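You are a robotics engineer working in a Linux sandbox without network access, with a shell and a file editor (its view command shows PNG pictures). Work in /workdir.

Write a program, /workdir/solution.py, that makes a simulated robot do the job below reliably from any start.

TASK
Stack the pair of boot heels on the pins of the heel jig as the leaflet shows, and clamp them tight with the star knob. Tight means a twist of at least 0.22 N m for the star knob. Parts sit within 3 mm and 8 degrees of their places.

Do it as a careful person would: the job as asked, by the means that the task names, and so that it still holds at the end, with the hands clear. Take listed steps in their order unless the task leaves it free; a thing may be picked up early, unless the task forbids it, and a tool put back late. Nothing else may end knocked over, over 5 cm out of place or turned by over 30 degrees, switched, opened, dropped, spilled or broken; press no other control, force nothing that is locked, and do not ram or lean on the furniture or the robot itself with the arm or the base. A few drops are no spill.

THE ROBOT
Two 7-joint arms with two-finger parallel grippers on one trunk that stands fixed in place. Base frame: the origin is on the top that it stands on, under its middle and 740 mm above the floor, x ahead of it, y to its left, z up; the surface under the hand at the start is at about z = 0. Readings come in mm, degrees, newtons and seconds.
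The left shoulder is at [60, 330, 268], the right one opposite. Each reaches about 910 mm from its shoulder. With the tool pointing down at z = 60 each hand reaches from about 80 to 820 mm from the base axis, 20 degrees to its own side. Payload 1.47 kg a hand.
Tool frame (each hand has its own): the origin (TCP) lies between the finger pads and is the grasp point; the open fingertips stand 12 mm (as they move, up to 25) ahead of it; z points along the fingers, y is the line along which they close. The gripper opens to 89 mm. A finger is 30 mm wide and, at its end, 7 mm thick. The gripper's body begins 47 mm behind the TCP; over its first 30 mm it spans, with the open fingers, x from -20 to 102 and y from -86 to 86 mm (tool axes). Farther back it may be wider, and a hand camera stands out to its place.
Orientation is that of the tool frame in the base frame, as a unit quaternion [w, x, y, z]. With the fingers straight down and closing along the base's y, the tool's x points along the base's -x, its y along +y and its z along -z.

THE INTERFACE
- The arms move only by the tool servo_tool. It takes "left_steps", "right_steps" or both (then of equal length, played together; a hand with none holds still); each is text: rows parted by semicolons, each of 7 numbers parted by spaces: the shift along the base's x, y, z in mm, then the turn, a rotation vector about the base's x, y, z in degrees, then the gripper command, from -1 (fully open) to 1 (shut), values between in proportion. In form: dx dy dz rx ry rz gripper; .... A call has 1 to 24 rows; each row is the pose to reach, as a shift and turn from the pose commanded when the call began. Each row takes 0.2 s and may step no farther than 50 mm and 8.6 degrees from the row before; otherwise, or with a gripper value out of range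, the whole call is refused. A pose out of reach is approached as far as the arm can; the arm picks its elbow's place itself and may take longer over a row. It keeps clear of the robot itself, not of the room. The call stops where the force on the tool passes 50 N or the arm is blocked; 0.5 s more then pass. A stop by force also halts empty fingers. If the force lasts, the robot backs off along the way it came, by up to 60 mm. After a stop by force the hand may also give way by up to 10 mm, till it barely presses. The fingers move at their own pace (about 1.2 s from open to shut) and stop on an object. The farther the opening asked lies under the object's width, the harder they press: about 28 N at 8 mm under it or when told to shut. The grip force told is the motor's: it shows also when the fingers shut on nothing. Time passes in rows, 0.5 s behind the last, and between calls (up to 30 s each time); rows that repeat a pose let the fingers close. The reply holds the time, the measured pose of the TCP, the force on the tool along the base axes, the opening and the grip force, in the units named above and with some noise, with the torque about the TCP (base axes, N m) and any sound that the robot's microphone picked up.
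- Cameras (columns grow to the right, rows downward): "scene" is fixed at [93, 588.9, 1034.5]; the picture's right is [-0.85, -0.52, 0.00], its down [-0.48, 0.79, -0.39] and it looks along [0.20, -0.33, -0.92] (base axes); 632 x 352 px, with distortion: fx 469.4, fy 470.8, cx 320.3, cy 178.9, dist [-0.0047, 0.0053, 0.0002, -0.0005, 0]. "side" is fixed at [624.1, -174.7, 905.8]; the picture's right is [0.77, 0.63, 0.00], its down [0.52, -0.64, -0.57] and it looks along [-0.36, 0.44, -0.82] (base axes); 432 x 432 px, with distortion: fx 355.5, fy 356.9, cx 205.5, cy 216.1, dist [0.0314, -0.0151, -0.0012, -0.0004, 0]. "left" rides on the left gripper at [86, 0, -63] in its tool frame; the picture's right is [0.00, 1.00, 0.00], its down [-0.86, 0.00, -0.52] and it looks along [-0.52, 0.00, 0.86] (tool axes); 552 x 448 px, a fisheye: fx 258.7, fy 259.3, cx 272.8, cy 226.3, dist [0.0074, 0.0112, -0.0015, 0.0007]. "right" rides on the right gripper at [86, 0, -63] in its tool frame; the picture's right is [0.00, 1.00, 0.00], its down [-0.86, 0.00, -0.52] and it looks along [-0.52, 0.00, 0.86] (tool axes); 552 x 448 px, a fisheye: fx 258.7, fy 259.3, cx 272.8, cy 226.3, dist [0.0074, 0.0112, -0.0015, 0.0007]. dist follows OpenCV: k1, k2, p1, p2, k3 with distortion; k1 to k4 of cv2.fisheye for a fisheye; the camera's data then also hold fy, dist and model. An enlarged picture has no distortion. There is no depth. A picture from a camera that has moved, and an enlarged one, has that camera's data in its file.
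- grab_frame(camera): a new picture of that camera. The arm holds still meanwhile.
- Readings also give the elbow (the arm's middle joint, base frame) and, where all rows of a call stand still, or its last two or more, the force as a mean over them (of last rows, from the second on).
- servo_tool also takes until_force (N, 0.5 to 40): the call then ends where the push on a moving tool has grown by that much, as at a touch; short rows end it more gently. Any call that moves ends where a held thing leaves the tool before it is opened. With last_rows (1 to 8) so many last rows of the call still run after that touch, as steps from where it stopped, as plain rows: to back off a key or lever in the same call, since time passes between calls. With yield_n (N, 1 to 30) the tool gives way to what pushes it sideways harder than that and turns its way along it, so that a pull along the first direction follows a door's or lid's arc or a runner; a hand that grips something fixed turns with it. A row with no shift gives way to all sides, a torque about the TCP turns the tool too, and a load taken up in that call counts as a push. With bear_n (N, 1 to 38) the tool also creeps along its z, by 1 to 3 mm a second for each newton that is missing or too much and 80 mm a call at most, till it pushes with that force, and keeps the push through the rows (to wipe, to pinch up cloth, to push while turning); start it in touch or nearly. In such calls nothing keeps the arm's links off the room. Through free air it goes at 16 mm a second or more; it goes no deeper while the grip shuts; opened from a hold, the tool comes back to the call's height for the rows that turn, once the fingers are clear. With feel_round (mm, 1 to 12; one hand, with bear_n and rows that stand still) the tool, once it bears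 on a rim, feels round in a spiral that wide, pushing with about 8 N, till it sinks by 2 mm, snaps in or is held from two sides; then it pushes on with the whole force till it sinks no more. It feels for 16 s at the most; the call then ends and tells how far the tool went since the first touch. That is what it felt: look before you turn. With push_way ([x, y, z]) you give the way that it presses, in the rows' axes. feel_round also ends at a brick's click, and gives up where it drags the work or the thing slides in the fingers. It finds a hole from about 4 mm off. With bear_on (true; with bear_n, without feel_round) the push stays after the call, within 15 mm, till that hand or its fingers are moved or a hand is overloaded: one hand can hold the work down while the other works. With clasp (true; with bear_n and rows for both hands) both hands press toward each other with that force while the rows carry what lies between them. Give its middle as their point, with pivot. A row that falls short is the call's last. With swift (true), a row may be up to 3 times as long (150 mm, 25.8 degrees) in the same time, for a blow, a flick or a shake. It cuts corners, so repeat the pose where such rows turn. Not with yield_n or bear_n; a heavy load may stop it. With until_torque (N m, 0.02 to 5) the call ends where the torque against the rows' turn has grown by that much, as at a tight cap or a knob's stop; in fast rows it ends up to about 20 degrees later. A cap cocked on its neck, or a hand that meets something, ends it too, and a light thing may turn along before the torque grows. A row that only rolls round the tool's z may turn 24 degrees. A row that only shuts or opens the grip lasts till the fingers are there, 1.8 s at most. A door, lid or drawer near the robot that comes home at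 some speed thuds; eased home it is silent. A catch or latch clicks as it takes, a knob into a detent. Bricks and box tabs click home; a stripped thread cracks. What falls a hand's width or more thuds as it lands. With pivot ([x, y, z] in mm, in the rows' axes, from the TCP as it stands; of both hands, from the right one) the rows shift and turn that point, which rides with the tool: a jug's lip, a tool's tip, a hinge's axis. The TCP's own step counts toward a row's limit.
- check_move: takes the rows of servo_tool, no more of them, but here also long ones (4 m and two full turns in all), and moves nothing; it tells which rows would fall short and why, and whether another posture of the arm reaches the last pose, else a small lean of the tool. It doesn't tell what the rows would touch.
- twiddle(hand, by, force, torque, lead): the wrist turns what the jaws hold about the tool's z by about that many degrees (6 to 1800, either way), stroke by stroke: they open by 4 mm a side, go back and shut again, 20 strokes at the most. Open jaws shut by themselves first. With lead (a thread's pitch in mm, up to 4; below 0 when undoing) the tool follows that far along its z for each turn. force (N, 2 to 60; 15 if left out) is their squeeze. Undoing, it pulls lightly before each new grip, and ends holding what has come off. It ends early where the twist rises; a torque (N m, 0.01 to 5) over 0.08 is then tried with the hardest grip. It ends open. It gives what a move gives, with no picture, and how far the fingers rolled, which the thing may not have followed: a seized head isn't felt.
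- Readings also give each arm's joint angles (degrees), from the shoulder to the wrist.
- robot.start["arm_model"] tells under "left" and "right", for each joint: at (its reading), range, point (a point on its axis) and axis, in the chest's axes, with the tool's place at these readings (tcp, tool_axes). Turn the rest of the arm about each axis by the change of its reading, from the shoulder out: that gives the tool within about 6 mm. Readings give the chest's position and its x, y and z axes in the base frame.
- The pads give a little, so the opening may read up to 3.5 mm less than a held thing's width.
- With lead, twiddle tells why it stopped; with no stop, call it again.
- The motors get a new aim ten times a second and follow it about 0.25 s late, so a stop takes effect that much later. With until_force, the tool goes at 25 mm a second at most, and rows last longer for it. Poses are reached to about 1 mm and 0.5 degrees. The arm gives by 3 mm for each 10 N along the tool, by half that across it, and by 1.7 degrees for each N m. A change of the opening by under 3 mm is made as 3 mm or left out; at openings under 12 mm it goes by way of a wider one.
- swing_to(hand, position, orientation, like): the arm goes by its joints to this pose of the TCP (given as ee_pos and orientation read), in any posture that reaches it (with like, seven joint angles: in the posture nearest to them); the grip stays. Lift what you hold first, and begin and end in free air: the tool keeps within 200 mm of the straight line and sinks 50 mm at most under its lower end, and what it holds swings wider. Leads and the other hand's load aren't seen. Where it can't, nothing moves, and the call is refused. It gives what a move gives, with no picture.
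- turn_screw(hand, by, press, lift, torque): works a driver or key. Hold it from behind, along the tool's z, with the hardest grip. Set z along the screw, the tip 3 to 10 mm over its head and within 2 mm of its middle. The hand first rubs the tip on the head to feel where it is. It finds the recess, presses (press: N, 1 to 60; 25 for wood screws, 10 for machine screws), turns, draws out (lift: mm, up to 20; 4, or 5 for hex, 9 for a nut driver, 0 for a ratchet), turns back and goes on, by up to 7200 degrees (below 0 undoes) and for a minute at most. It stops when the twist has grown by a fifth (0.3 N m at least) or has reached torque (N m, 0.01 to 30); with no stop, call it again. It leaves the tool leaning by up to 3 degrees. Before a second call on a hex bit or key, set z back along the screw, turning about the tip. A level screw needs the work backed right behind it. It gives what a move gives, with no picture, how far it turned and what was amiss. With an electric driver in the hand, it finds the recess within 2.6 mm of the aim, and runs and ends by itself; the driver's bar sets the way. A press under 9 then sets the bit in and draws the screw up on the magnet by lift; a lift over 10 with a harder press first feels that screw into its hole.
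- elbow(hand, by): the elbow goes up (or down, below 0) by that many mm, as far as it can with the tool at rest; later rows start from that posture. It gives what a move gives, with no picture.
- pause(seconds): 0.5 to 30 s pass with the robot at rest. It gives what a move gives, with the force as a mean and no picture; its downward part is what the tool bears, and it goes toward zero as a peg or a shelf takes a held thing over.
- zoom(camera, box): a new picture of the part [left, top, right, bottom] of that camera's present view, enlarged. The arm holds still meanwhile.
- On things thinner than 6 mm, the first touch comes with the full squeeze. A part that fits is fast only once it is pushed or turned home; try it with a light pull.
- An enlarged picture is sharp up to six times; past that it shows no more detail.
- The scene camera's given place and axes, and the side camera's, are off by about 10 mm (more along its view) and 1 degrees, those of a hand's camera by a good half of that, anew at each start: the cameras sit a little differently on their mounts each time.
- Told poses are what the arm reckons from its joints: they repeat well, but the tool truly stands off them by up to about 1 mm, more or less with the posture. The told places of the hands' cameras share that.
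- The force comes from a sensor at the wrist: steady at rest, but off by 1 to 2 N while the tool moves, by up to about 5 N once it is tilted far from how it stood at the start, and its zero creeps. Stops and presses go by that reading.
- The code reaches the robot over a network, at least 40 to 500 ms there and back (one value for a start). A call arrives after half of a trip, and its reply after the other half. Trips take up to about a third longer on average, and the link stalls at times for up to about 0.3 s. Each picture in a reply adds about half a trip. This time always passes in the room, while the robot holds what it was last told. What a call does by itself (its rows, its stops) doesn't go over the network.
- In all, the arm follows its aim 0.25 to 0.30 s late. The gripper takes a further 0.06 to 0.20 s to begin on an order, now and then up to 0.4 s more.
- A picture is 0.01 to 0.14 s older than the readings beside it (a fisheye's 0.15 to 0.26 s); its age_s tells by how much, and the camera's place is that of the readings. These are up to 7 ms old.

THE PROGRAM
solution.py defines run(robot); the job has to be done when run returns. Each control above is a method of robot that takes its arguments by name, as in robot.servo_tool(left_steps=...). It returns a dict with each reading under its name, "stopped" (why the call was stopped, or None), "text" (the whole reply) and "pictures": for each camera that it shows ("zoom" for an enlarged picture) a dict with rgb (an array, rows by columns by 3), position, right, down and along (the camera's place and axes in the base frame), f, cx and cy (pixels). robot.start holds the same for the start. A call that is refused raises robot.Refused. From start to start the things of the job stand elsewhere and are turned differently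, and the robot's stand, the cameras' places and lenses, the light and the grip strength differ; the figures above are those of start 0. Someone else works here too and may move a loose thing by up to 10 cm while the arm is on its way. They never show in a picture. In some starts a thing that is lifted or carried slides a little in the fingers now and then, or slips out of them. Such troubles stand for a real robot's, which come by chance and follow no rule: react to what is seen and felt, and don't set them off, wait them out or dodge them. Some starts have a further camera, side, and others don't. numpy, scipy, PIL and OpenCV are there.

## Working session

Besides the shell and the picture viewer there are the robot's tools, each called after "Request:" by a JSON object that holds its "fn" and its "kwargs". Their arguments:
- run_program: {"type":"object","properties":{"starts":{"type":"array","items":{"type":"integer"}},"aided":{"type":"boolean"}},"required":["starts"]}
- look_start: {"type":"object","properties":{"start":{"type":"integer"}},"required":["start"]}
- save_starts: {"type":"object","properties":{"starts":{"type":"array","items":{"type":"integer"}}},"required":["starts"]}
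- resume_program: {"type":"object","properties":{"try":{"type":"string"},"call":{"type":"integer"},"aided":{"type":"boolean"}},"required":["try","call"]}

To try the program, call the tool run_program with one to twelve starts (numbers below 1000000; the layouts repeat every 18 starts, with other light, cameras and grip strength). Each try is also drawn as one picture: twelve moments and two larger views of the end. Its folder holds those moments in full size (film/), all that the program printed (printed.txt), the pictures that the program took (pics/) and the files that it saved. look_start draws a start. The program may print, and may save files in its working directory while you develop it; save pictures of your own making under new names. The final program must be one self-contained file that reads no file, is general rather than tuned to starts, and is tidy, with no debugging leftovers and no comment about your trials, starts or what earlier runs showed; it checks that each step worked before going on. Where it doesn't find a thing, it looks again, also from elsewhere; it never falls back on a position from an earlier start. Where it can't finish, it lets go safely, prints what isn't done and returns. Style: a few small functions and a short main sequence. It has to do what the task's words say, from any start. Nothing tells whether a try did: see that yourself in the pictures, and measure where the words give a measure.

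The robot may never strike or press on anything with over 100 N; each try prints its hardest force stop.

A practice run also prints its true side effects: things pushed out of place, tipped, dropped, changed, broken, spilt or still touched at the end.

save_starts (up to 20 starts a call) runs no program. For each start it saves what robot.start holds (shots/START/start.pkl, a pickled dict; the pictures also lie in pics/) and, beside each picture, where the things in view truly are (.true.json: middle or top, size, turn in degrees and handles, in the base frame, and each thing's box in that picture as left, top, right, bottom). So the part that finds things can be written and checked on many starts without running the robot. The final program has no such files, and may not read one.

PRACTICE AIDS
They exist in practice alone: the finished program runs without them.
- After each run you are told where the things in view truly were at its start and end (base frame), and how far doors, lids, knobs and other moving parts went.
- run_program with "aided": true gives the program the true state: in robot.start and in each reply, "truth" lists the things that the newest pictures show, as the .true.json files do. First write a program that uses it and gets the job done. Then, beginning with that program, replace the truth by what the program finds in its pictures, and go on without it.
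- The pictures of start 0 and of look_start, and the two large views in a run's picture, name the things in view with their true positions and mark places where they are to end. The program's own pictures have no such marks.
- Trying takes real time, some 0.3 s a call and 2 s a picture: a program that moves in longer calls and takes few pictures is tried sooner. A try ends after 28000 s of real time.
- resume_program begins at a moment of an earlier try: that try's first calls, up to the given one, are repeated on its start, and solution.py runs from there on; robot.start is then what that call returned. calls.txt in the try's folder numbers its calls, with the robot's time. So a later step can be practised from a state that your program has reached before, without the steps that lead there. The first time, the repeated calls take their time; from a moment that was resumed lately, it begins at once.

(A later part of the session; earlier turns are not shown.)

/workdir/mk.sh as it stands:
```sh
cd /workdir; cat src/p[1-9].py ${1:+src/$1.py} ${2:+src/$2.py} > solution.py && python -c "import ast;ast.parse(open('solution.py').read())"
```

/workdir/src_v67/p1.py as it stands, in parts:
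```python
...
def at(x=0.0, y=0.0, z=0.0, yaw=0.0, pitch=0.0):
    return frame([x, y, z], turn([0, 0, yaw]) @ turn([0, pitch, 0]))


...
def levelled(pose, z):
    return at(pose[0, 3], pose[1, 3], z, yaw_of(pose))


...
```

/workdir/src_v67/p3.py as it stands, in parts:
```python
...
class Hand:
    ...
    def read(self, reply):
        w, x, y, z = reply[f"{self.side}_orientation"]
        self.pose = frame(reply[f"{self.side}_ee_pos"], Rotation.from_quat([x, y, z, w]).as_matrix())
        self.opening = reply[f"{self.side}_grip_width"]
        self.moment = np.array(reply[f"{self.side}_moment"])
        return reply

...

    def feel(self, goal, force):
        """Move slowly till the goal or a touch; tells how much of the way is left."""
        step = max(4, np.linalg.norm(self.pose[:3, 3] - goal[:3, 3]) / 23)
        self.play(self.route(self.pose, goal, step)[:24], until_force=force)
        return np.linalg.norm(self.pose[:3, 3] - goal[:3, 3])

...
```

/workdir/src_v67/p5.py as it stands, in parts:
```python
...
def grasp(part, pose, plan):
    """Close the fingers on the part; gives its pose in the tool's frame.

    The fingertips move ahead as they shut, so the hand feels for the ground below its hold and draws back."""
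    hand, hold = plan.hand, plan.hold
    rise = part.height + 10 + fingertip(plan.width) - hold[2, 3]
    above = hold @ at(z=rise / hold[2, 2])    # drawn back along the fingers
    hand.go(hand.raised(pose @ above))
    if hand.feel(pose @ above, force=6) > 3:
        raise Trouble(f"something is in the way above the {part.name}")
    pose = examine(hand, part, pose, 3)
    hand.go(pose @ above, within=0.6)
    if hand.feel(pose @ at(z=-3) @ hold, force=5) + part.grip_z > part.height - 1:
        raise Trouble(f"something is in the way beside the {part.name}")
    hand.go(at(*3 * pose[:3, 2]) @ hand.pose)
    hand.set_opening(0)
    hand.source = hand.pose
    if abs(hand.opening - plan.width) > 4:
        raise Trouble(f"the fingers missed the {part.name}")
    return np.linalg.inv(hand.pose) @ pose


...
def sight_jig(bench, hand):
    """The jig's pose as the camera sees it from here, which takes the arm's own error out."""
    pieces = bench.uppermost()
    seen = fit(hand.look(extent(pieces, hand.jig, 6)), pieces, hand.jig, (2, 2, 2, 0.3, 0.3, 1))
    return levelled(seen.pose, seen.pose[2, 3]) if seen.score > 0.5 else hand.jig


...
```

```bash
cd /workdir && python - <<'EOF'
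def sub(f,a,b):
    s=open(f).read(); assert s.count(a)==1,(f,a,s.count(a)); open(f,'w').write(s.replace(a,b))
import glob
def where(a):
    return [f for f in glob.glob('src/p[1-5].py') if a in open(f).read()][0]
a='''    def feel(self, goal, force):
        """Move slowly till the goal or a touch; tells how much of the way is left."""
        step = max(4, np.linalg.norm(self.pose[:3, 3] - goal[:3, 3]) / 23)
'''
b='''    def feel(self, goal, force, step=4.0):
        """Move slowly till the goal or a touch, softer with a shorter step; tells how much of the way is left."""
        step = max(step, np.linalg.norm(self.pose[:3, 3] - goal[:3, 3]) / 23)
'''
sub(where(a),a,b)
a='hand.feel(pose @ at(z=-3) @ hold, force=5) + part.grip_z'
sub(where(a),a,'hand.feel(pose @ at(z=-3) @ hold, force=5, step=1.5) + part.grip_z')
a='return levelled(seen.pose, seen.pose[2, 3]) if seen.score > 0.5 else hand.jig'
sub(where(a),a,a.replace('0.5','0.7'))
a='''"""The jig's pose as the camera sees it from here, which takes the arm's own error out."""'''
sub(where(a),a,'''"""The jig's pose as the camera sees it from here, if it shows well; that takes the arm's own error out."""''')
EOF
sh mk.sh dbg
```

```text
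(no output)
```

Request:
{"fn": "run_program", "kwargs": {"starts": [182,186,187,188,189,190,191,192,193,194,195,196]}}

```text
start 182: the program ran to its end; ended at 722 s after 384 calls; force stops 0; side effects: none; picture: runs/076_start182/film.png
truly, at the start (base frame, mm): rubber top piece middle [263.0, 203.0, 25.0], turned -102.0 degrees; rubber top piece middle [260.0, -331.0, 25.0], turned -82.0 degrees; dark leather lift middle [157.0, 127.0, 24.0], turned -96.0 degrees; dark leather lift middle [252.0, -239.0, 24.0], turned -85.0 degrees; pale leather lift middle [171.0, 218.0, 24.0], turned -99.0 degrees; pale leather lift middle [351.0, -322.0, 24.0], turned -85.0 degrees; fibre seat lift middle [248.0, 113.0, 24.0], turned -99.0 degrees; fibre seat lift middle [343.0, -231.0, 24.0], turned -88.0 degrees; press plate middle [381.0, 13.0, 18.0], turned -68.0 degrees; brass spacer middle [116.0, -107.0, 5.0], turned -159.0 degrees; star knob middle [136.0, -26.0, 14.0], turned -125.0 degrees; heel leaflet middle [574.0, -60.0, 133.0], turned -88.0 degrees; lift board middle [209.0, 165.0, 11.0], turned -99.0 degrees; wooden block middle [381.0, 13.0, 7.0], turned -68.0 degrees
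truly, at the end (base frame, mm): rubber top piece middle [269.0, -17.0, 16.0], turned -90.0 degrees; rubber top piece middle [269.0, -103.0, 15.0], turned -90.0 degrees; dark leather lift middle [269.0, -17.0, 22.0], turned -90.0 degrees; dark leather lift middle [269.0, -103.0, 22.0], turned -90.0 degrees; pale leather lift middle [268.0, -17.0, 28.0], turned -90.0 degrees; pale leather lift middle [268.0, -103.0, 28.0], turned -90.0 degrees; fibre seat lift middle [268.0, -17.0, 34.0], turned -90.0 degrees; fibre seat lift middle [268.0, -103.0, 34.0], turned -90.0 degrees; press plate middle [268.0, -60.0, 41.0], turned -90.0 degrees; brass spacer middle [268.0, -61.0, 50.0], turned -174.0 degrees; star knob middle [268.0, -60.0, 68.0], turned -129.0 degrees
Both heels are stacked and clamped tight.

start 186: the program ran to its end; ended at 717 s after 389 calls; force stops 0; side effects: none; picture: runs/076_start186/film.png
truly, at the start (base frame, mm): rubber top piece middle [241.0, 232.0, 25.0], turned -89.0 degrees; rubber top piece middle [191.0, -315.0, 25.0], turned -102.0 degrees; dark leather lift middle [156.0, 134.0, 24.0], turned -83.0 degrees; dark leather lift middle [214.0, -226.0, 24.0], turned -105.0 degrees; pale leather lift middle [149.0, 226.0, 24.0], turned -86.0 degrees; pale leather lift middle [280.0, -338.0, 24.0], turned -105.0 degrees; fibre seat lift middle [247.0, 141.0, 24.0], turned -86.0 degrees; fibre seat lift middle [303.0, -249.0, 24.0], turned -108.0 degrees; press plate middle [370.0, 2.0, 18.0], turned -64.0 degrees; brass spacer middle [418.0, -119.0, 5.0], turned -42.0 degrees; star knob middle [407.0, -199.0, 14.0], turned 15.0 degrees; heel leaflet middle [569.0, -96.0, 133.0], turned -91.0 degrees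; wooden block middle [370.0, 2.0, 7.0], turned -64.0 degrees; lift board middle [198.0, 183.0, 11.0], turned -86.0 degrees; lift board middle [247.0, -282.0, 11.0], turned -105.0 degrees
truly, at the end (base frame, mm): rubber top piece middle [269.0, -17.0, 16.0], turned -90.0 degrees; rubber top piece middle [269.0, -103.0, 15.0], turned -90.0 degrees; dark leather lift middle [269.0, -17.0, 22.0], turned -90.0 degrees; dark leather lift middle [269.0, -103.0, 22.0], turned -90.0 degrees; pale leather lift middle [268.0, -17.0, 28.0], turned -91.0 degrees; pale leather lift middle [268.0, -103.0, 28.0], turned -90.0 degrees; fibre seat lift middle [268.0, -17.0, 34.0], turned -90.0 degrees; fibre seat lift middle [268.0, -103.0, 34.0], turned -90.0 degrees; press plate middle [268.0, -60.0, 41.0], turned -90.0 degrees; brass spacer middle [267.0, -60.0, 50.0], turned -166.0 degrees; star knob middle [268.0, -60.0, 68.0], turned -153.0 degrees
Both heels are stacked and clamped tight.

start 187: the program ran to its end; ended at 954 s after 447 calls; force stops 0; side effects: none; picture: runs/076_start187/film.png
truly, at the start (base frame, mm): rubber top piece middle [274.0, 412.0, 25.0], turned -80.0 degrees; rubber top piece middle [351.0, -187.0, 25.0], turned -63.0 degrees; dark leather lift middle [205.0, 301.0, 24.0], turned -74.0 degrees; dark leather lift middle [313.0, -104.0, 24.0], turned -66.0 degrees; pale leather lift middle [184.0, 391.0, 24.0], turned -77.0 degrees; pale leather lift middle [434.0, -150.0, 24.0], turned -66.0 degrees; fibre seat lift middle [294.0, 322.0, 24.0], turned -77.0 degrees; fibre seat lift middle [396.0, -66.0, 24.0], turned -69.0 degrees; press plate middle [430.0, 147.0, 18.0], turned -81.0 degrees; brass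 spacer middle [187.0, -22.0, 5.0], turned 9.0 degrees; star knob middle [443.0, 312.0, 14.0], turned -156.0 degrees; heel leaflet middle [616.0, 104.0, 133.0], turned -92.0 degrees; wooden block middle [430.0, 147.0, 7.0], turned -81.0 degrees; lift board middle [373.0, -127.0, 11.0], turned -66.0 degrees; die spring middle [421.0, -302.0, 31.0], turned 90.0 degrees; lift board middle [239.0, 356.0, 11.0], turned -77.0 degrees
truly, at the end (base frame, mm): rubber top piece middle [319.0, 133.0, 16.0], turned -90.0 degrees; rubber top piece middle [319.0, 47.0, 15.0], turned -90.0 degrees; dark leather lift middle [319.0, 133.0, 22.0], turned -90.0 degrees; dark leather lift middle [319.0, 47.0, 22.0], turned -91.0 degrees; pale leather lift middle [318.0, 133.0, 28.0], turned -90.0 degrees; pale leather lift middle [318.0, 47.0, 28.0], turned -89.0 degrees; fibre seat lift middle [318.0, 133.0, 34.0], turned -89.0 degrees; fibre seat lift middle [318.0, 47.0, 34.0], turned -89.0 degrees; press plate middle [318.0, 90.0, 41.0], turned -90.0 degrees; brass spacer middle [318.0, 90.0, 50.0], turned -8.0 degrees; star knob middle [318.0, 90.0, 68.0], turned -88.0 degrees
Looking again: the star knob is not where it was seen.
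Both heels are stacked and clamped tight.

start 188: the program ran to its end; ended at 744 s after 396 calls; force stops 0; side effects: none; picture: runs/076_start188/film.png
truly, at the start (base frame, mm): rubber top piece middle [307.0, 219.0, 25.0], turned -95.0 degrees; rubber top piece middle [227.0, -329.0, 25.0], turned -87.0 degrees; dark leather lift middle [212.0, 131.0, 24.0], turned -89.0 degrees; dark leather lift middle [226.0, -237.0, 24.0], turned -90.0 degrees; pale leather lift middle [215.0, 223.0, 24.0], turned -92.0 degrees; pale leather lift middle [319.0, -329.0, 24.0], turned -90.0 degrees; fibre seat lift middle [303.0, 127.0, 24.0], turned -92.0 degrees; fibre seat lift middle [318.0, -237.0, 24.0], turned -93.0 degrees; press plate middle [406.0, -27.0, 18.0], turned -93.0 degrees; brass spacer middle [401.0, -263.0, 5.0], turned 143.0 degrees; star knob middle [142.0, 11.0, 14.0], turned 29.0 degrees; heel leaflet middle [582.0, -60.0, 133.0], turned -90.0 degrees; wooden block middle [406.0, -27.0, 7.0], turned -93.0 degrees; lift board middle [259.0, 175.0, 11.0], turned -92.0 degrees; lift board middle [272.0, -283.0, 11.0], turned -90.0 degrees
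truly, at the end (base frame, mm): rubber top piece middle [269.0, -17.0, 16.0], turned -90.0 degrees; rubber top piece middle [269.0, -103.0, 15.0], turned -89.0 degrees; dark leather lift middle [269.0, -17.0, 22.0], turned -89.0 degrees; dark leather lift middle [269.0, -103.0, 22.0], turned -89.0 degrees; pale leather lift middle [268.0, -17.0, 28.0], turned -89.0 degrees; pale leather lift middle [269.0, -103.0, 28.0], turned -90.0 degrees; fibre seat lift middle [268.0, -17.0, 34.0], turned -89.0 degrees; fibre seat lift middle [269.0, -103.0, 34.0], turned -89.0 degrees; press plate middle [268.0, -59.0, 41.0], turned -90.0 degrees; brass spacer middle [268.0, -60.0, 50.0], turned 51.0 degrees; star knob middle [268.0, -60.0, 68.0], turned -17.0 degrees
Both heels are stacked and clamped tight.

start 189: the program ran to its end; ended at 884 s after 419 calls; force stops 0; side effects: none; picture: runs/076_start189/film.png
truly, at the start (base frame, mm): rubber top piece middle [411.0, 314.0, 25.0], turned -93.0 degrees; rubber top piece middle [232.0, -262.0, 25.0], turned -98.0 degrees; dark leather lift middle [319.0, 222.0, 24.0], turned -87.0 degrees; dark leather lift middle [250.0, -171.0, 24.0], turned -101.0 degrees; pale leather lift middle [319.0, 314.0, 24.0], turned -90.0 degrees; pale leather lift middle [322.0, -279.0, 24.0], turned -101.0 degrees; fibre seat lift middle [410.0, 222.0, 24.0], turned -90.0 degrees; fibre seat lift middle [339.0, -189.0, 24.0], turned -104.0 degrees; press plate middle [416.0, 82.0, 18.0], turned -85.0 degrees; brass spacer middle [90.0, 181.0, 5.0], turned 82.0 degrees; star knob middle [455.0, -52.0, 14.0], turned 68.0 degrees; heel leaflet middle [612.0, -63.0, 133.0], turned -93.0 degrees; lift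 board middle [364.0, 268.0, 11.0], turned -90.0 degrees; wooden block middle [416.0, 82.0, 7.0], turned -85.0 degrees; lift board middle [285.0, -225.0, 11.0], turned -101.0 degrees
truly, at the end (base frame, mm): rubber top piece middle [318.0, 33.0, 16.0], turned -90.0 degrees; rubber top piece middle [319.0, -53.0, 15.0], turned -89.0 degrees; dark leather lift middle [319.0, 33.0, 22.0], turned -90.0 degrees; dark leather lift middle [319.0, -53.0, 22.0], turned -89.0 degrees; pale leather lift middle [318.0, 33.0, 28.0], turned -89.0 degrees; pale leather lift middle [318.0, -54.0, 28.0], turned -90.0 degrees; fibre seat lift middle [318.0, 33.0, 34.0], turned -90.0 degrees; fibre seat lift middle [318.0, -53.0, 34.0], turned -90.0 degrees; press plate middle [317.0, -10.0, 41.0], turned -90.0 degrees; brass spacer middle [317.0, -10.0, 50.0], turned -159.0 degrees; star knob middle [318.0, -10.0, 68.0], turned -165.0 degrees
Both heels are stacked and clamped tight.

start 190: the program ran to its end; ended at 686 s after 405 calls; force stops 0; side effects: none; picture: runs/076_start190/film.png
truly, at the start (base frame, mm): rubber top piece middle [312.0, 330.0, 25.0], turned -68.0 degrees; rubber top piece middle [350.0, -296.0, 25.0], turned -74.0 degrees; dark leather lift middle [268.0, 208.0, 24.0], turned -62.0 degrees; dark leather lift middle [329.0, -206.0, 24.0], turned -77.0 degrees; pale leather lift middle [229.0, 291.0, 24.0], turned -65.0 degrees; pale leather lift middle [439.0, -275.0, 24.0], turned -77.0 degrees; fibre seat lift middle [351.0, 247.0, 24.0], turned -65.0 degrees; fibre seat lift middle [418.0, -185.0, 24.0], turned -80.0 degrees; press plate middle [436.0, 33.0, 18.0], turned -92.0 degrees; brass spacer middle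 [496.0, -56.0, 5.0], turned 159.0 degrees; star knob middle [91.0, -201.0, 14.0], turned -58.0 degrees; heel leaflet middle [626.0, -20.0, 133.0], turned -90.0 degrees; wooden block middle [436.0, 33.0, 7.0], turned -92.0 degrees; lift board middle [290.0, 269.0, 11.0], turned -65.0 degrees; lift board middle [383.0, -241.0, 11.0], turned -77.0 degrees
truly, at the end (base frame, mm): rubber top piece middle [319.0, 33.0, 16.0], turned -90.0 degrees; rubber top piece middle [319.0, -53.0, 15.0], turned -90.0 degrees; dark leather lift middle [319.0, 33.0, 22.0], turned -91.0 degrees; dark leather lift middle [319.0, -53.0, 22.0], turned -90.0 degrees; pale leather lift middle [318.0, 33.0, 28.0], turned -91.0 degrees; pale leather lift middle [318.0, -53.0, 28.0], turned -89.0 degrees; fibre seat lift middle [318.0, 33.0, 34.0], turned -91.0 degrees; fibre seat lift middle [318.0, -53.0, 34.0], turned -90.0 degrees; press plate middle [317.0, -10.0, 41.0], turned -90.0 degrees; brass spacer middle [318.0, -10.0, 50.0], turned 44.0 degrees; star knob middle [318.0, -10.0, 68.0], turned -133.0 degrees
Both heels are stacked and clamped tight.

start 191: the program ran to its end; ended at 721 s after 426 calls; force stops 0; side effects: none; picture: runs/076_start191/film.png
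truly, at the start (base frame, mm): rubber top piece middle [460.0, 394.0, 25.0], turned -99.0 degrees; rubber top piece middle [163.0, -102.0, 25.0], turned -116.0 degrees; dark leather lift middle [359.0, 311.0, 24.0], turned -93.0 degrees; dark leather lift middle [208.0, -22.0, 24.0], turned -119.0 degrees; pale leather lift middle [368.0, 403.0, 24.0], turned -96.0 degrees; pale leather lift middle [243.0, -147.0, 24.0], turned -119.0 degrees; fibre seat lift middle [450.0, 302.0, 24.0], turned -96.0 degrees; fibre seat lift middle [288.0, -67.0, 24.0], turned -122.0 degrees; press plate middle [437.0, 154.0, 18.0], turned -96.0 degrees; brass spacer middle [126.0, 201.0, 5.0], turned -66.0 degrees; star knob middle [466.0, -26.0, 14.0], turned -96.0 degrees; heel leaflet middle [632.0, 90.0, 133.0], turned -90.0 degrees; wooden block middle [437.0, 154.0, 7.0], turned -96.0 degrees; lift board middle [409.0, 353.0, 11.0], turned -96.0 degrees; lift board middle [225.0, -84.0, 11.0], turned -119.0 degrees; die spring middle [421.0, -302.0, 31.0], turned 90.0 degrees
truly, at the end (base frame, mm): rubber top piece middle [319.0, 133.0, 16.0], turned -90.0 degrees; rubber top piece middle [319.0, 47.0, 15.0], turned -90.0 degrees; dark leather lift middle [319.0, 133.0, 22.0], turned -89.0 degrees; dark leather lift middle [319.0, 47.0, 22.0], turned -91.0 degrees; pale leather lift middle [319.0, 133.0, 28.0], turned -89.0 degrees; pale leather lift middle [319.0, 47.0, 28.0], turned -91.0 degrees; fibre seat lift middle [318.0, 133.0, 34.0], turned -90.0 degrees; fibre seat lift middle [318.0, 47.0, 34.0], turned -90.0 degrees; press plate middle [318.0, 89.0, 41.0], turned -91.0 degrees; brass spacer middle [318.0, 90.0, 50.0], turned 65.0 degrees; star knob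 middle [318.0, 90.0, 68.0], turned 112.0 degrees
Both heels are stacked and clamped tight.

start 192: the program ran to its end; ended at 685 s after 387 calls; force stops 0; side effects: none; picture: runs/076_start192/film.png
truly, at the start (base frame, mm): rubber top piece middle [367.0, 276.0, 25.0], turned -90.0 degrees; rubber top piece middle [258.0, -274.0, 25.0], turned -92.0 degrees; dark leather lift middle [280.0, 179.0, 24.0], turned -84.0 degrees; dark leather lift middle [265.0, -182.0, 24.0], turned -95.0 degrees; pale leather lift middle [275.0, 270.0, 24.0], turned -87.0 degrees; pale leather lift middle [349.0, -281.0, 24.0], turned -95.0 degrees; fibre seat lift middle [372.0, 184.0, 24.0], turned -87.0 degrees; fibre seat lift middle [356.0, -190.0, 24.0], turned -98.0 degrees; press plate middle [421.0, 25.0, 18.0], turned -86.0 degrees; brass spacer middle [535.0, -247.0, 5.0], turned -167.0 degrees; star knob middle [475.0, -322.0, 14.0], turned -144.0 degrees; heel leaflet middle [596.0, 37.0, 133.0], turned -93.0 degrees; lift board middle [307.0, -232.0, 11.0], turned -95.0 degrees; lift board middle [323.0, 227.0, 11.0], turned -87.0 degrees; die spring middle [421.0, -402.0, 31.0], turned 90.0 degrees; hook punch middle [315.0, -402.0, 31.0], turned 90.0 degrees
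truly, at the end (base frame, mm): rubber top piece middle [319.0, 33.0, 16.0], turned -90.0 degrees; rubber top piece middle [319.0, -53.0, 15.0], turned -90.0 degrees; dark leather lift middle [319.0, 33.0, 22.0], turned -90.0 degrees; dark leather lift middle [318.0, -53.0, 22.0], turned -90.0 degrees; pale leather lift middle [318.0, 33.0, 28.0], turned -90.0 degrees; pale leather lift middle [318.0, -53.0, 28.0], turned -90.0 degrees; fibre seat lift middle [318.0, 33.0, 34.0], turned -90.0 degrees; fibre seat lift middle [318.0, -53.0, 34.0], turned -90.0 degrees; press plate middle [317.0, -10.0, 41.0], turned -90.0 degrees; brass spacer middle [318.0, -11.0, 50.0], turned 96.0 degrees; star knob middle [318.0, -10.0, 68.0], turned -9.0 degrees
Both heels are stacked and clamped tight.

start 193: the program ran to its end; ended at 840 s after 418 calls; force stops 0; side effects: none; picture: runs/076_start193/film.png
truly, at the start (base frame, mm): rubber top piece middle [313.0, 333.0, 25.0], turned -91.0 degrees; rubber top piece middle [220.0, -257.0, 25.0], turned -84.0 degrees; dark leather lift middle [224.0, 238.0, 24.0], turned -85.0 degrees; dark leather lift middle [215.0, -166.0, 24.0], turned -87.0 degrees; pale leather lift middle [221.0, 330.0, 24.0], turned -88.0 degrees; pale leather lift middle [312.0, -253.0, 24.0], turned -87.0 degrees; fibre seat lift middle [316.0, 241.0, 24.0], turned -88.0 degrees; fibre seat lift middle [307.0, -161.0, 24.0], turned -90.0 degrees; press plate middle [373.0, 78.0, 18.0], turned -95.0 degrees; brass spacer middle [194.0, -64.0, 5.0], turned 50.0 degrees; star knob middle [384.0, -48.0, 14.0], turned -56.0 degrees; heel leaflet middle [575.0, 8.0, 133.0], turned -87.0 degrees; wooden block middle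 [373.0, 78.0, 7.0], turned -95.0 degrees; lift board middle [268.0, 286.0, 11.0], turned -88.0 degrees; lift board middle [263.0, -209.0, 11.0], turned -87.0 degrees
truly, at the end (base frame, mm): rubber top piece middle [269.0, 83.0, 16.0], turned -90.0 degrees; rubber top piece middle [269.0, -3.0, 15.0], turned -91.0 degrees; dark leather lift middle [269.0, 83.0, 22.0], turned -90.0 degrees; dark leather lift middle [269.0, -3.0, 22.0], turned -91.0 degrees; pale leather lift middle [269.0, 83.0, 28.0], turned -90.0 degrees; pale leather lift middle [268.0, -3.0, 28.0], turned -91.0 degrees; fibre seat lift middle [268.0, 83.0, 34.0], turned -91.0 degrees; fibre seat lift middle [268.0, -3.0, 34.0], turned -90.0 degrees; press plate middle [269.0, 40.0, 41.0], turned -90.0 degrees; brass spacer middle [267.0, 40.0, 50.0], turned 90.0 degrees; star knob middle [268.0, 40.0, 68.0], turned 171.0 degrees
Both heels are stacked and clamped tight.

start 194: the program ran to its end; ended at 711 s after 376 calls; force stops 0; side effects: none; picture: runs/076_start194/film.png
truly, at the start (base frame, mm): rubber top piece middle [207.0, 210.0, 25.0], turned -79.0 degrees; rubber top piece middle [249.0, -340.0, 25.0], turned -88.0 degrees; dark leather lift middle [140.0, 98.0, 24.0], turned -73.0 degrees; dark leather lift middle [251.0, -248.0, 24.0], turned -91.0 degrees; pale leather lift middle [118.0, 187.0, 24.0], turned -76.0 degrees; pale leather lift middle [340.0, -342.0, 24.0], turned -91.0 degrees; fibre seat lift middle [229.0, 120.0, 24.0], turned -76.0 degrees; fibre seat lift middle [342.0, -250.0, 24.0], turned -94.0 degrees; press plate middle [367.0, -29.0, 18.0], turned -89.0 degrees; brass spacer middle [92.0, -52.0, 5.0], turned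 -138.0 degrees; star knob middle [369.0, -148.0, 14.0], turned 14.0 degrees; heel leaflet middle [579.0, -90.0, 133.0], turned -88.0 degrees; wooden block middle [367.0, -29.0, 7.0], turned -89.0 degrees; lift board middle [173.0, 154.0, 11.0], turned -76.0 degrees; lift board middle [295.0, -295.0, 11.0], turned -91.0 degrees
truly, at the end (base frame, mm): rubber top piece middle [269.0, -17.0, 16.0], turned -90.0 degrees; rubber top piece middle [269.0, -103.0, 15.0], turned -90.0 degrees; dark leather lift middle [269.0, -17.0, 22.0], turned -90.0 degrees; dark leather lift middle [269.0, -103.0, 22.0], turned -90.0 degrees; pale leather lift middle [268.0, -17.0, 28.0], turned -91.0 degrees; pale leather lift middle [269.0, -103.0, 28.0], turned -90.0 degrees; fibre seat lift middle [268.0, -17.0, 34.0], turned -90.0 degrees; fibre seat lift middle [268.0, -103.0, 34.0], turned -90.0 degrees; press plate middle [268.0, -60.0, 41.0], turned -90.0 degrees; brass spacer middle [268.0, -60.0, 50.0], turned -34.0 degrees; star knob middle [268.0, -60.0, 68.0], turned 52.0 degrees
Both heels are stacked and clamped tight.

start 195: the program ran to its end; ended at 717 s after 390 calls; force stops 0; side effects: none; picture: runs/076_start195/film.png
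truly, at the start (base frame, mm): rubber top piece middle [324.0, 294.0, 25.0], turned -104.0 degrees; rubber top piece middle [291.0, -278.0, 25.0], turned -94.0 degrees; dark leather lift middle [216.0, 221.0, 24.0], turned -98.0 degrees; dark leather lift middle [303.0, -187.0, 24.0], turned -97.0 degrees; pale leather lift middle [234.0, 311.0, 24.0], turned -101.0 degrees; pale leather lift middle [382.0, -290.0, 24.0], turned -97.0 degrees; fibre seat lift middle [306.0, 204.0, 24.0], turned -101.0 degrees; fibre seat lift middle [393.0, -199.0, 24.0], turned -100.0 degrees; press plate middle [446.0, -39.0, 18.0], turned -110.0 degrees; brass spacer middle [420.0, 191.0, 5.0], turned 64.0 degrees; star knob middle [209.0, 46.0, 14.0], turned -140.0 degrees; heel leaflet middle [618.0, 14.0, 133.0], turned -87.0 degrees; wooden block middle [446.0, -39.0, 7.0], turned -110.0 degrees; lift board middle [270.0, 258.0, 11.0], turned -101.0 degrees; lift board middle [342.0, -239.0, 11.0], turned -97.0 degrees
truly, at the end (base frame, mm): rubber top piece middle [319.0, 33.0, 16.0], turned -90.0 degrees; rubber top piece middle [319.0, -53.0, 15.0], turned -90.0 degrees; dark leather lift middle [318.0, 33.0, 22.0], turned -90.0 degrees; dark leather lift middle [319.0, -53.0, 22.0], turned -90.0 degrees; pale leather lift middle [318.0, 33.0, 28.0], turned -90.0 degrees; pale leather lift middle [319.0, -53.0, 28.0], turned -89.0 degrees; fibre seat lift middle [318.0, 33.0, 34.0], turned -90.0 degrees; fibre seat lift middle [318.0, -53.0, 34.0], turned -89.0 degrees; press plate middle [318.0, -10.0, 41.0], turned -90.0 degrees; brass spacer middle [318.0, -11.0, 50.0], turned 71.0 degrees; star knob middle [318.0, -10.0, 68.0], turned -128.0 degrees
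Both heels are stacked and clamped tight.

start 196: the program ran to its end; ended at 694 s after 384 calls; force stops 0; side effects: none; picture: runs/076_start196/film.png
truly, at the start (base frame, mm): rubber top piece middle [313.0, 256.0, 25.0], turned -122.0 degrees; rubber top piece middle [249.0, -305.0, 25.0], turned -77.0 degrees; dark leather lift middle [188.0, 220.0, 24.0], turned -116.0 degrees; dark leather lift middle [233.0, -214.0, 24.0], turned -80.0 degrees; pale leather lift middle [232.0, 300.0, 24.0], turned -119.0 degrees; pale leather lift middle [339.0, -289.0, 24.0], turned -80.0 degrees; fibre seat lift middle [269.0, 176.0, 24.0], turned -119.0 degrees; fibre seat lift middle [323.0, -198.0, 24.0], turned -83.0 degrees; press plate middle [442.0, 108.0, 18.0], turned -96.0 degrees; brass spacer middle [242.0, -103.0, 5.0], turned 71.0 degrees; star knob middle [438.0, -132.0, 14.0], turned 14.0 degrees; lift board middle [250.0, 238.0, 11.0], turned -119.0 degrees; heel leaflet middle [618.0, -29.0, 133.0], turned -93.0 degrees
truly, at the end (base frame, mm): rubber top piece middle [319.0, 33.0, 16.0], turned -90.0 degrees; rubber top piece middle [319.0, -53.0, 15.0], turned -90.0 degrees; dark leather lift middle [319.0, 33.0, 22.0], turned -90.0 degrees; dark leather lift middle [319.0, -53.0, 22.0], turned -90.0 degrees; pale leather lift middle [318.0, 33.0, 28.0], turned -90.0 degrees; pale leather lift middle [318.0, -53.0, 28.0], turned -90.0 degrees; fibre seat lift middle [318.0, 33.0, 34.0], turned -90.0 degrees; fibre seat lift middle [318.0, -53.0, 34.0], turned -90.0 degrees; press plate middle [318.0, -10.0, 41.0], turned -90.0 degrees; brass spacer middle [318.0, -10.0, 50.0], turned 134.0 degrees; star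 knob middle [318.0, -10.0, 68.0], turned -127.0 degrees
Both heels are stacked and clamped tight.
```

```bash
cd /workdir && sh mk.sh; ls runs | tail -13; for d in runs/076_*; do echo $d spirals $(grep -c -E "sank|held from" $d/dbg.txt) $(grep TWIST $d/dbg.txt | cut -c12-120); grep -E "!!|STOPS" $d/dbg.txt | cut -c1-140; done
```

```text
075_start182
076_start182
076_start186
076_start187
076_start188
076_start189
076_start190
076_start191
076_start192
076_start193
076_start194
076_start195
076_start196
runs/076_start182 spirals 0 TWIST True [ 0. -0.11 0.25 0.41 0.54 0.47 0.33 0.28 0.44 0. ]
runs/076_start186 spirals 1 TWIST True [0. 0.13 0.47 0.81 0.91 0.72 0.85 0. ]
runs/076_start187 spirals 0 TWIST True [ 0.01 -0.08 0.38 0.41 0.26 0.28 0.39 0.41 0.28 0.27 0.26 0.4 0.22 0.57 0.57 0.5
364   633   !! examine the star knob is not where it was seen
364   633   !! grasp the star knob is not where it was seen
364   633   !! fetch the star knob is not where it was seen
runs/076_start188 spirals 0 TWIST True [ 0.01 -0.02 0.2 0.45 0.33 0.18 0.5 0.32 0.36 0.33 0.64 0.47 0.76 0.02]
runs/076_start189 spirals 0 TWIST True [-0.01 0.04 0.19 -0.1 0.33 0.12 0.32 0.45 0.41 0.36 0.3 0.34 0.22 0.36 0.45 0.32
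runs/076_start190 spirals 1 TWIST True [-0.01 -0.03 0.37 0.37 0.38 0.59 0.55 0.51 -0.02]
runs/076_start191 spirals 0 TWIST True [0. 0.02 0.25 0.46 0.55 0.51 0.59 0. ]
runs/076_start192 spirals 0 TWIST True [-0.02 -0.03 0.42 0.53 0.44 0.54 0.3 -0.01]
runs/076_start193 spirals 1 TWIST True [0.03 0.01 0.41 0.55 0.67 0.62 0.68 0.04]
runs/076_start194 spirals 0 TWIST True [-0.01 -0.03 0.35 0.47 0.4 0.53 0.62 -0.02]
runs/076_start195 spirals 0 TWIST True [0.01 0. 0.36 0.56 0.53 0.7 0.55 0.01]
runs/076_start196 spirals 0 TWIST True [0.01 0.04 0.5 0.49 0.34 0.55 0.57 0. ]
```

```bash
cd /workdir && sh mk.sh && awk 'length>120' solution.py | wc -l; grep -n -i -E "dbg|debug|truth|open\(|imwrite|pickle|trial" solution.py; cp solution.py final_v77.py; rm -rf src_v77; cp -r src src_v77; diff final_v67.py final_v77.py
```

```text
0
540,542c540,542
<     def feel(self, goal, force):
<         """Move slowly till the goal or a touch; tells how much of the way is left."""
<         step = max(4, np.linalg.norm(self.pose[:3, 3] - goal[:3, 3]) / 23)
---
>     def feel(self, goal, force, step=4.0):
>         """Move slowly till the goal or a touch, softer with a shorter step; tells how much of the way is left."""
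>         step = max(step, np.linalg.norm(self.pose[:3, 3] - goal[:3, 3]) / 23)
924c924
<     if hand.feel(pose @ at(z=-3) @ hold, force=5) + part.grip_z > part.height - 1:
---
>     if hand.feel(pose @ at(z=-3) @ hold, force=5, step=1.5) + part.grip_z > part.height - 1:
1005c1005
<     """The jig's pose as the camera sees it from here, which takes the arm's own error out."""
---
>     """The jig's pose as the camera sees it from here, if it shows well; that takes the arm's own error out."""
1008c1008
<     return levelled(seen.pose, seen.pose[2, 3]) if seen.score > 0.5 else hand.jig
---
>     return levelled(seen.pose, seen.pose[2, 3]) if seen.score > 0.7 else hand.jig
```

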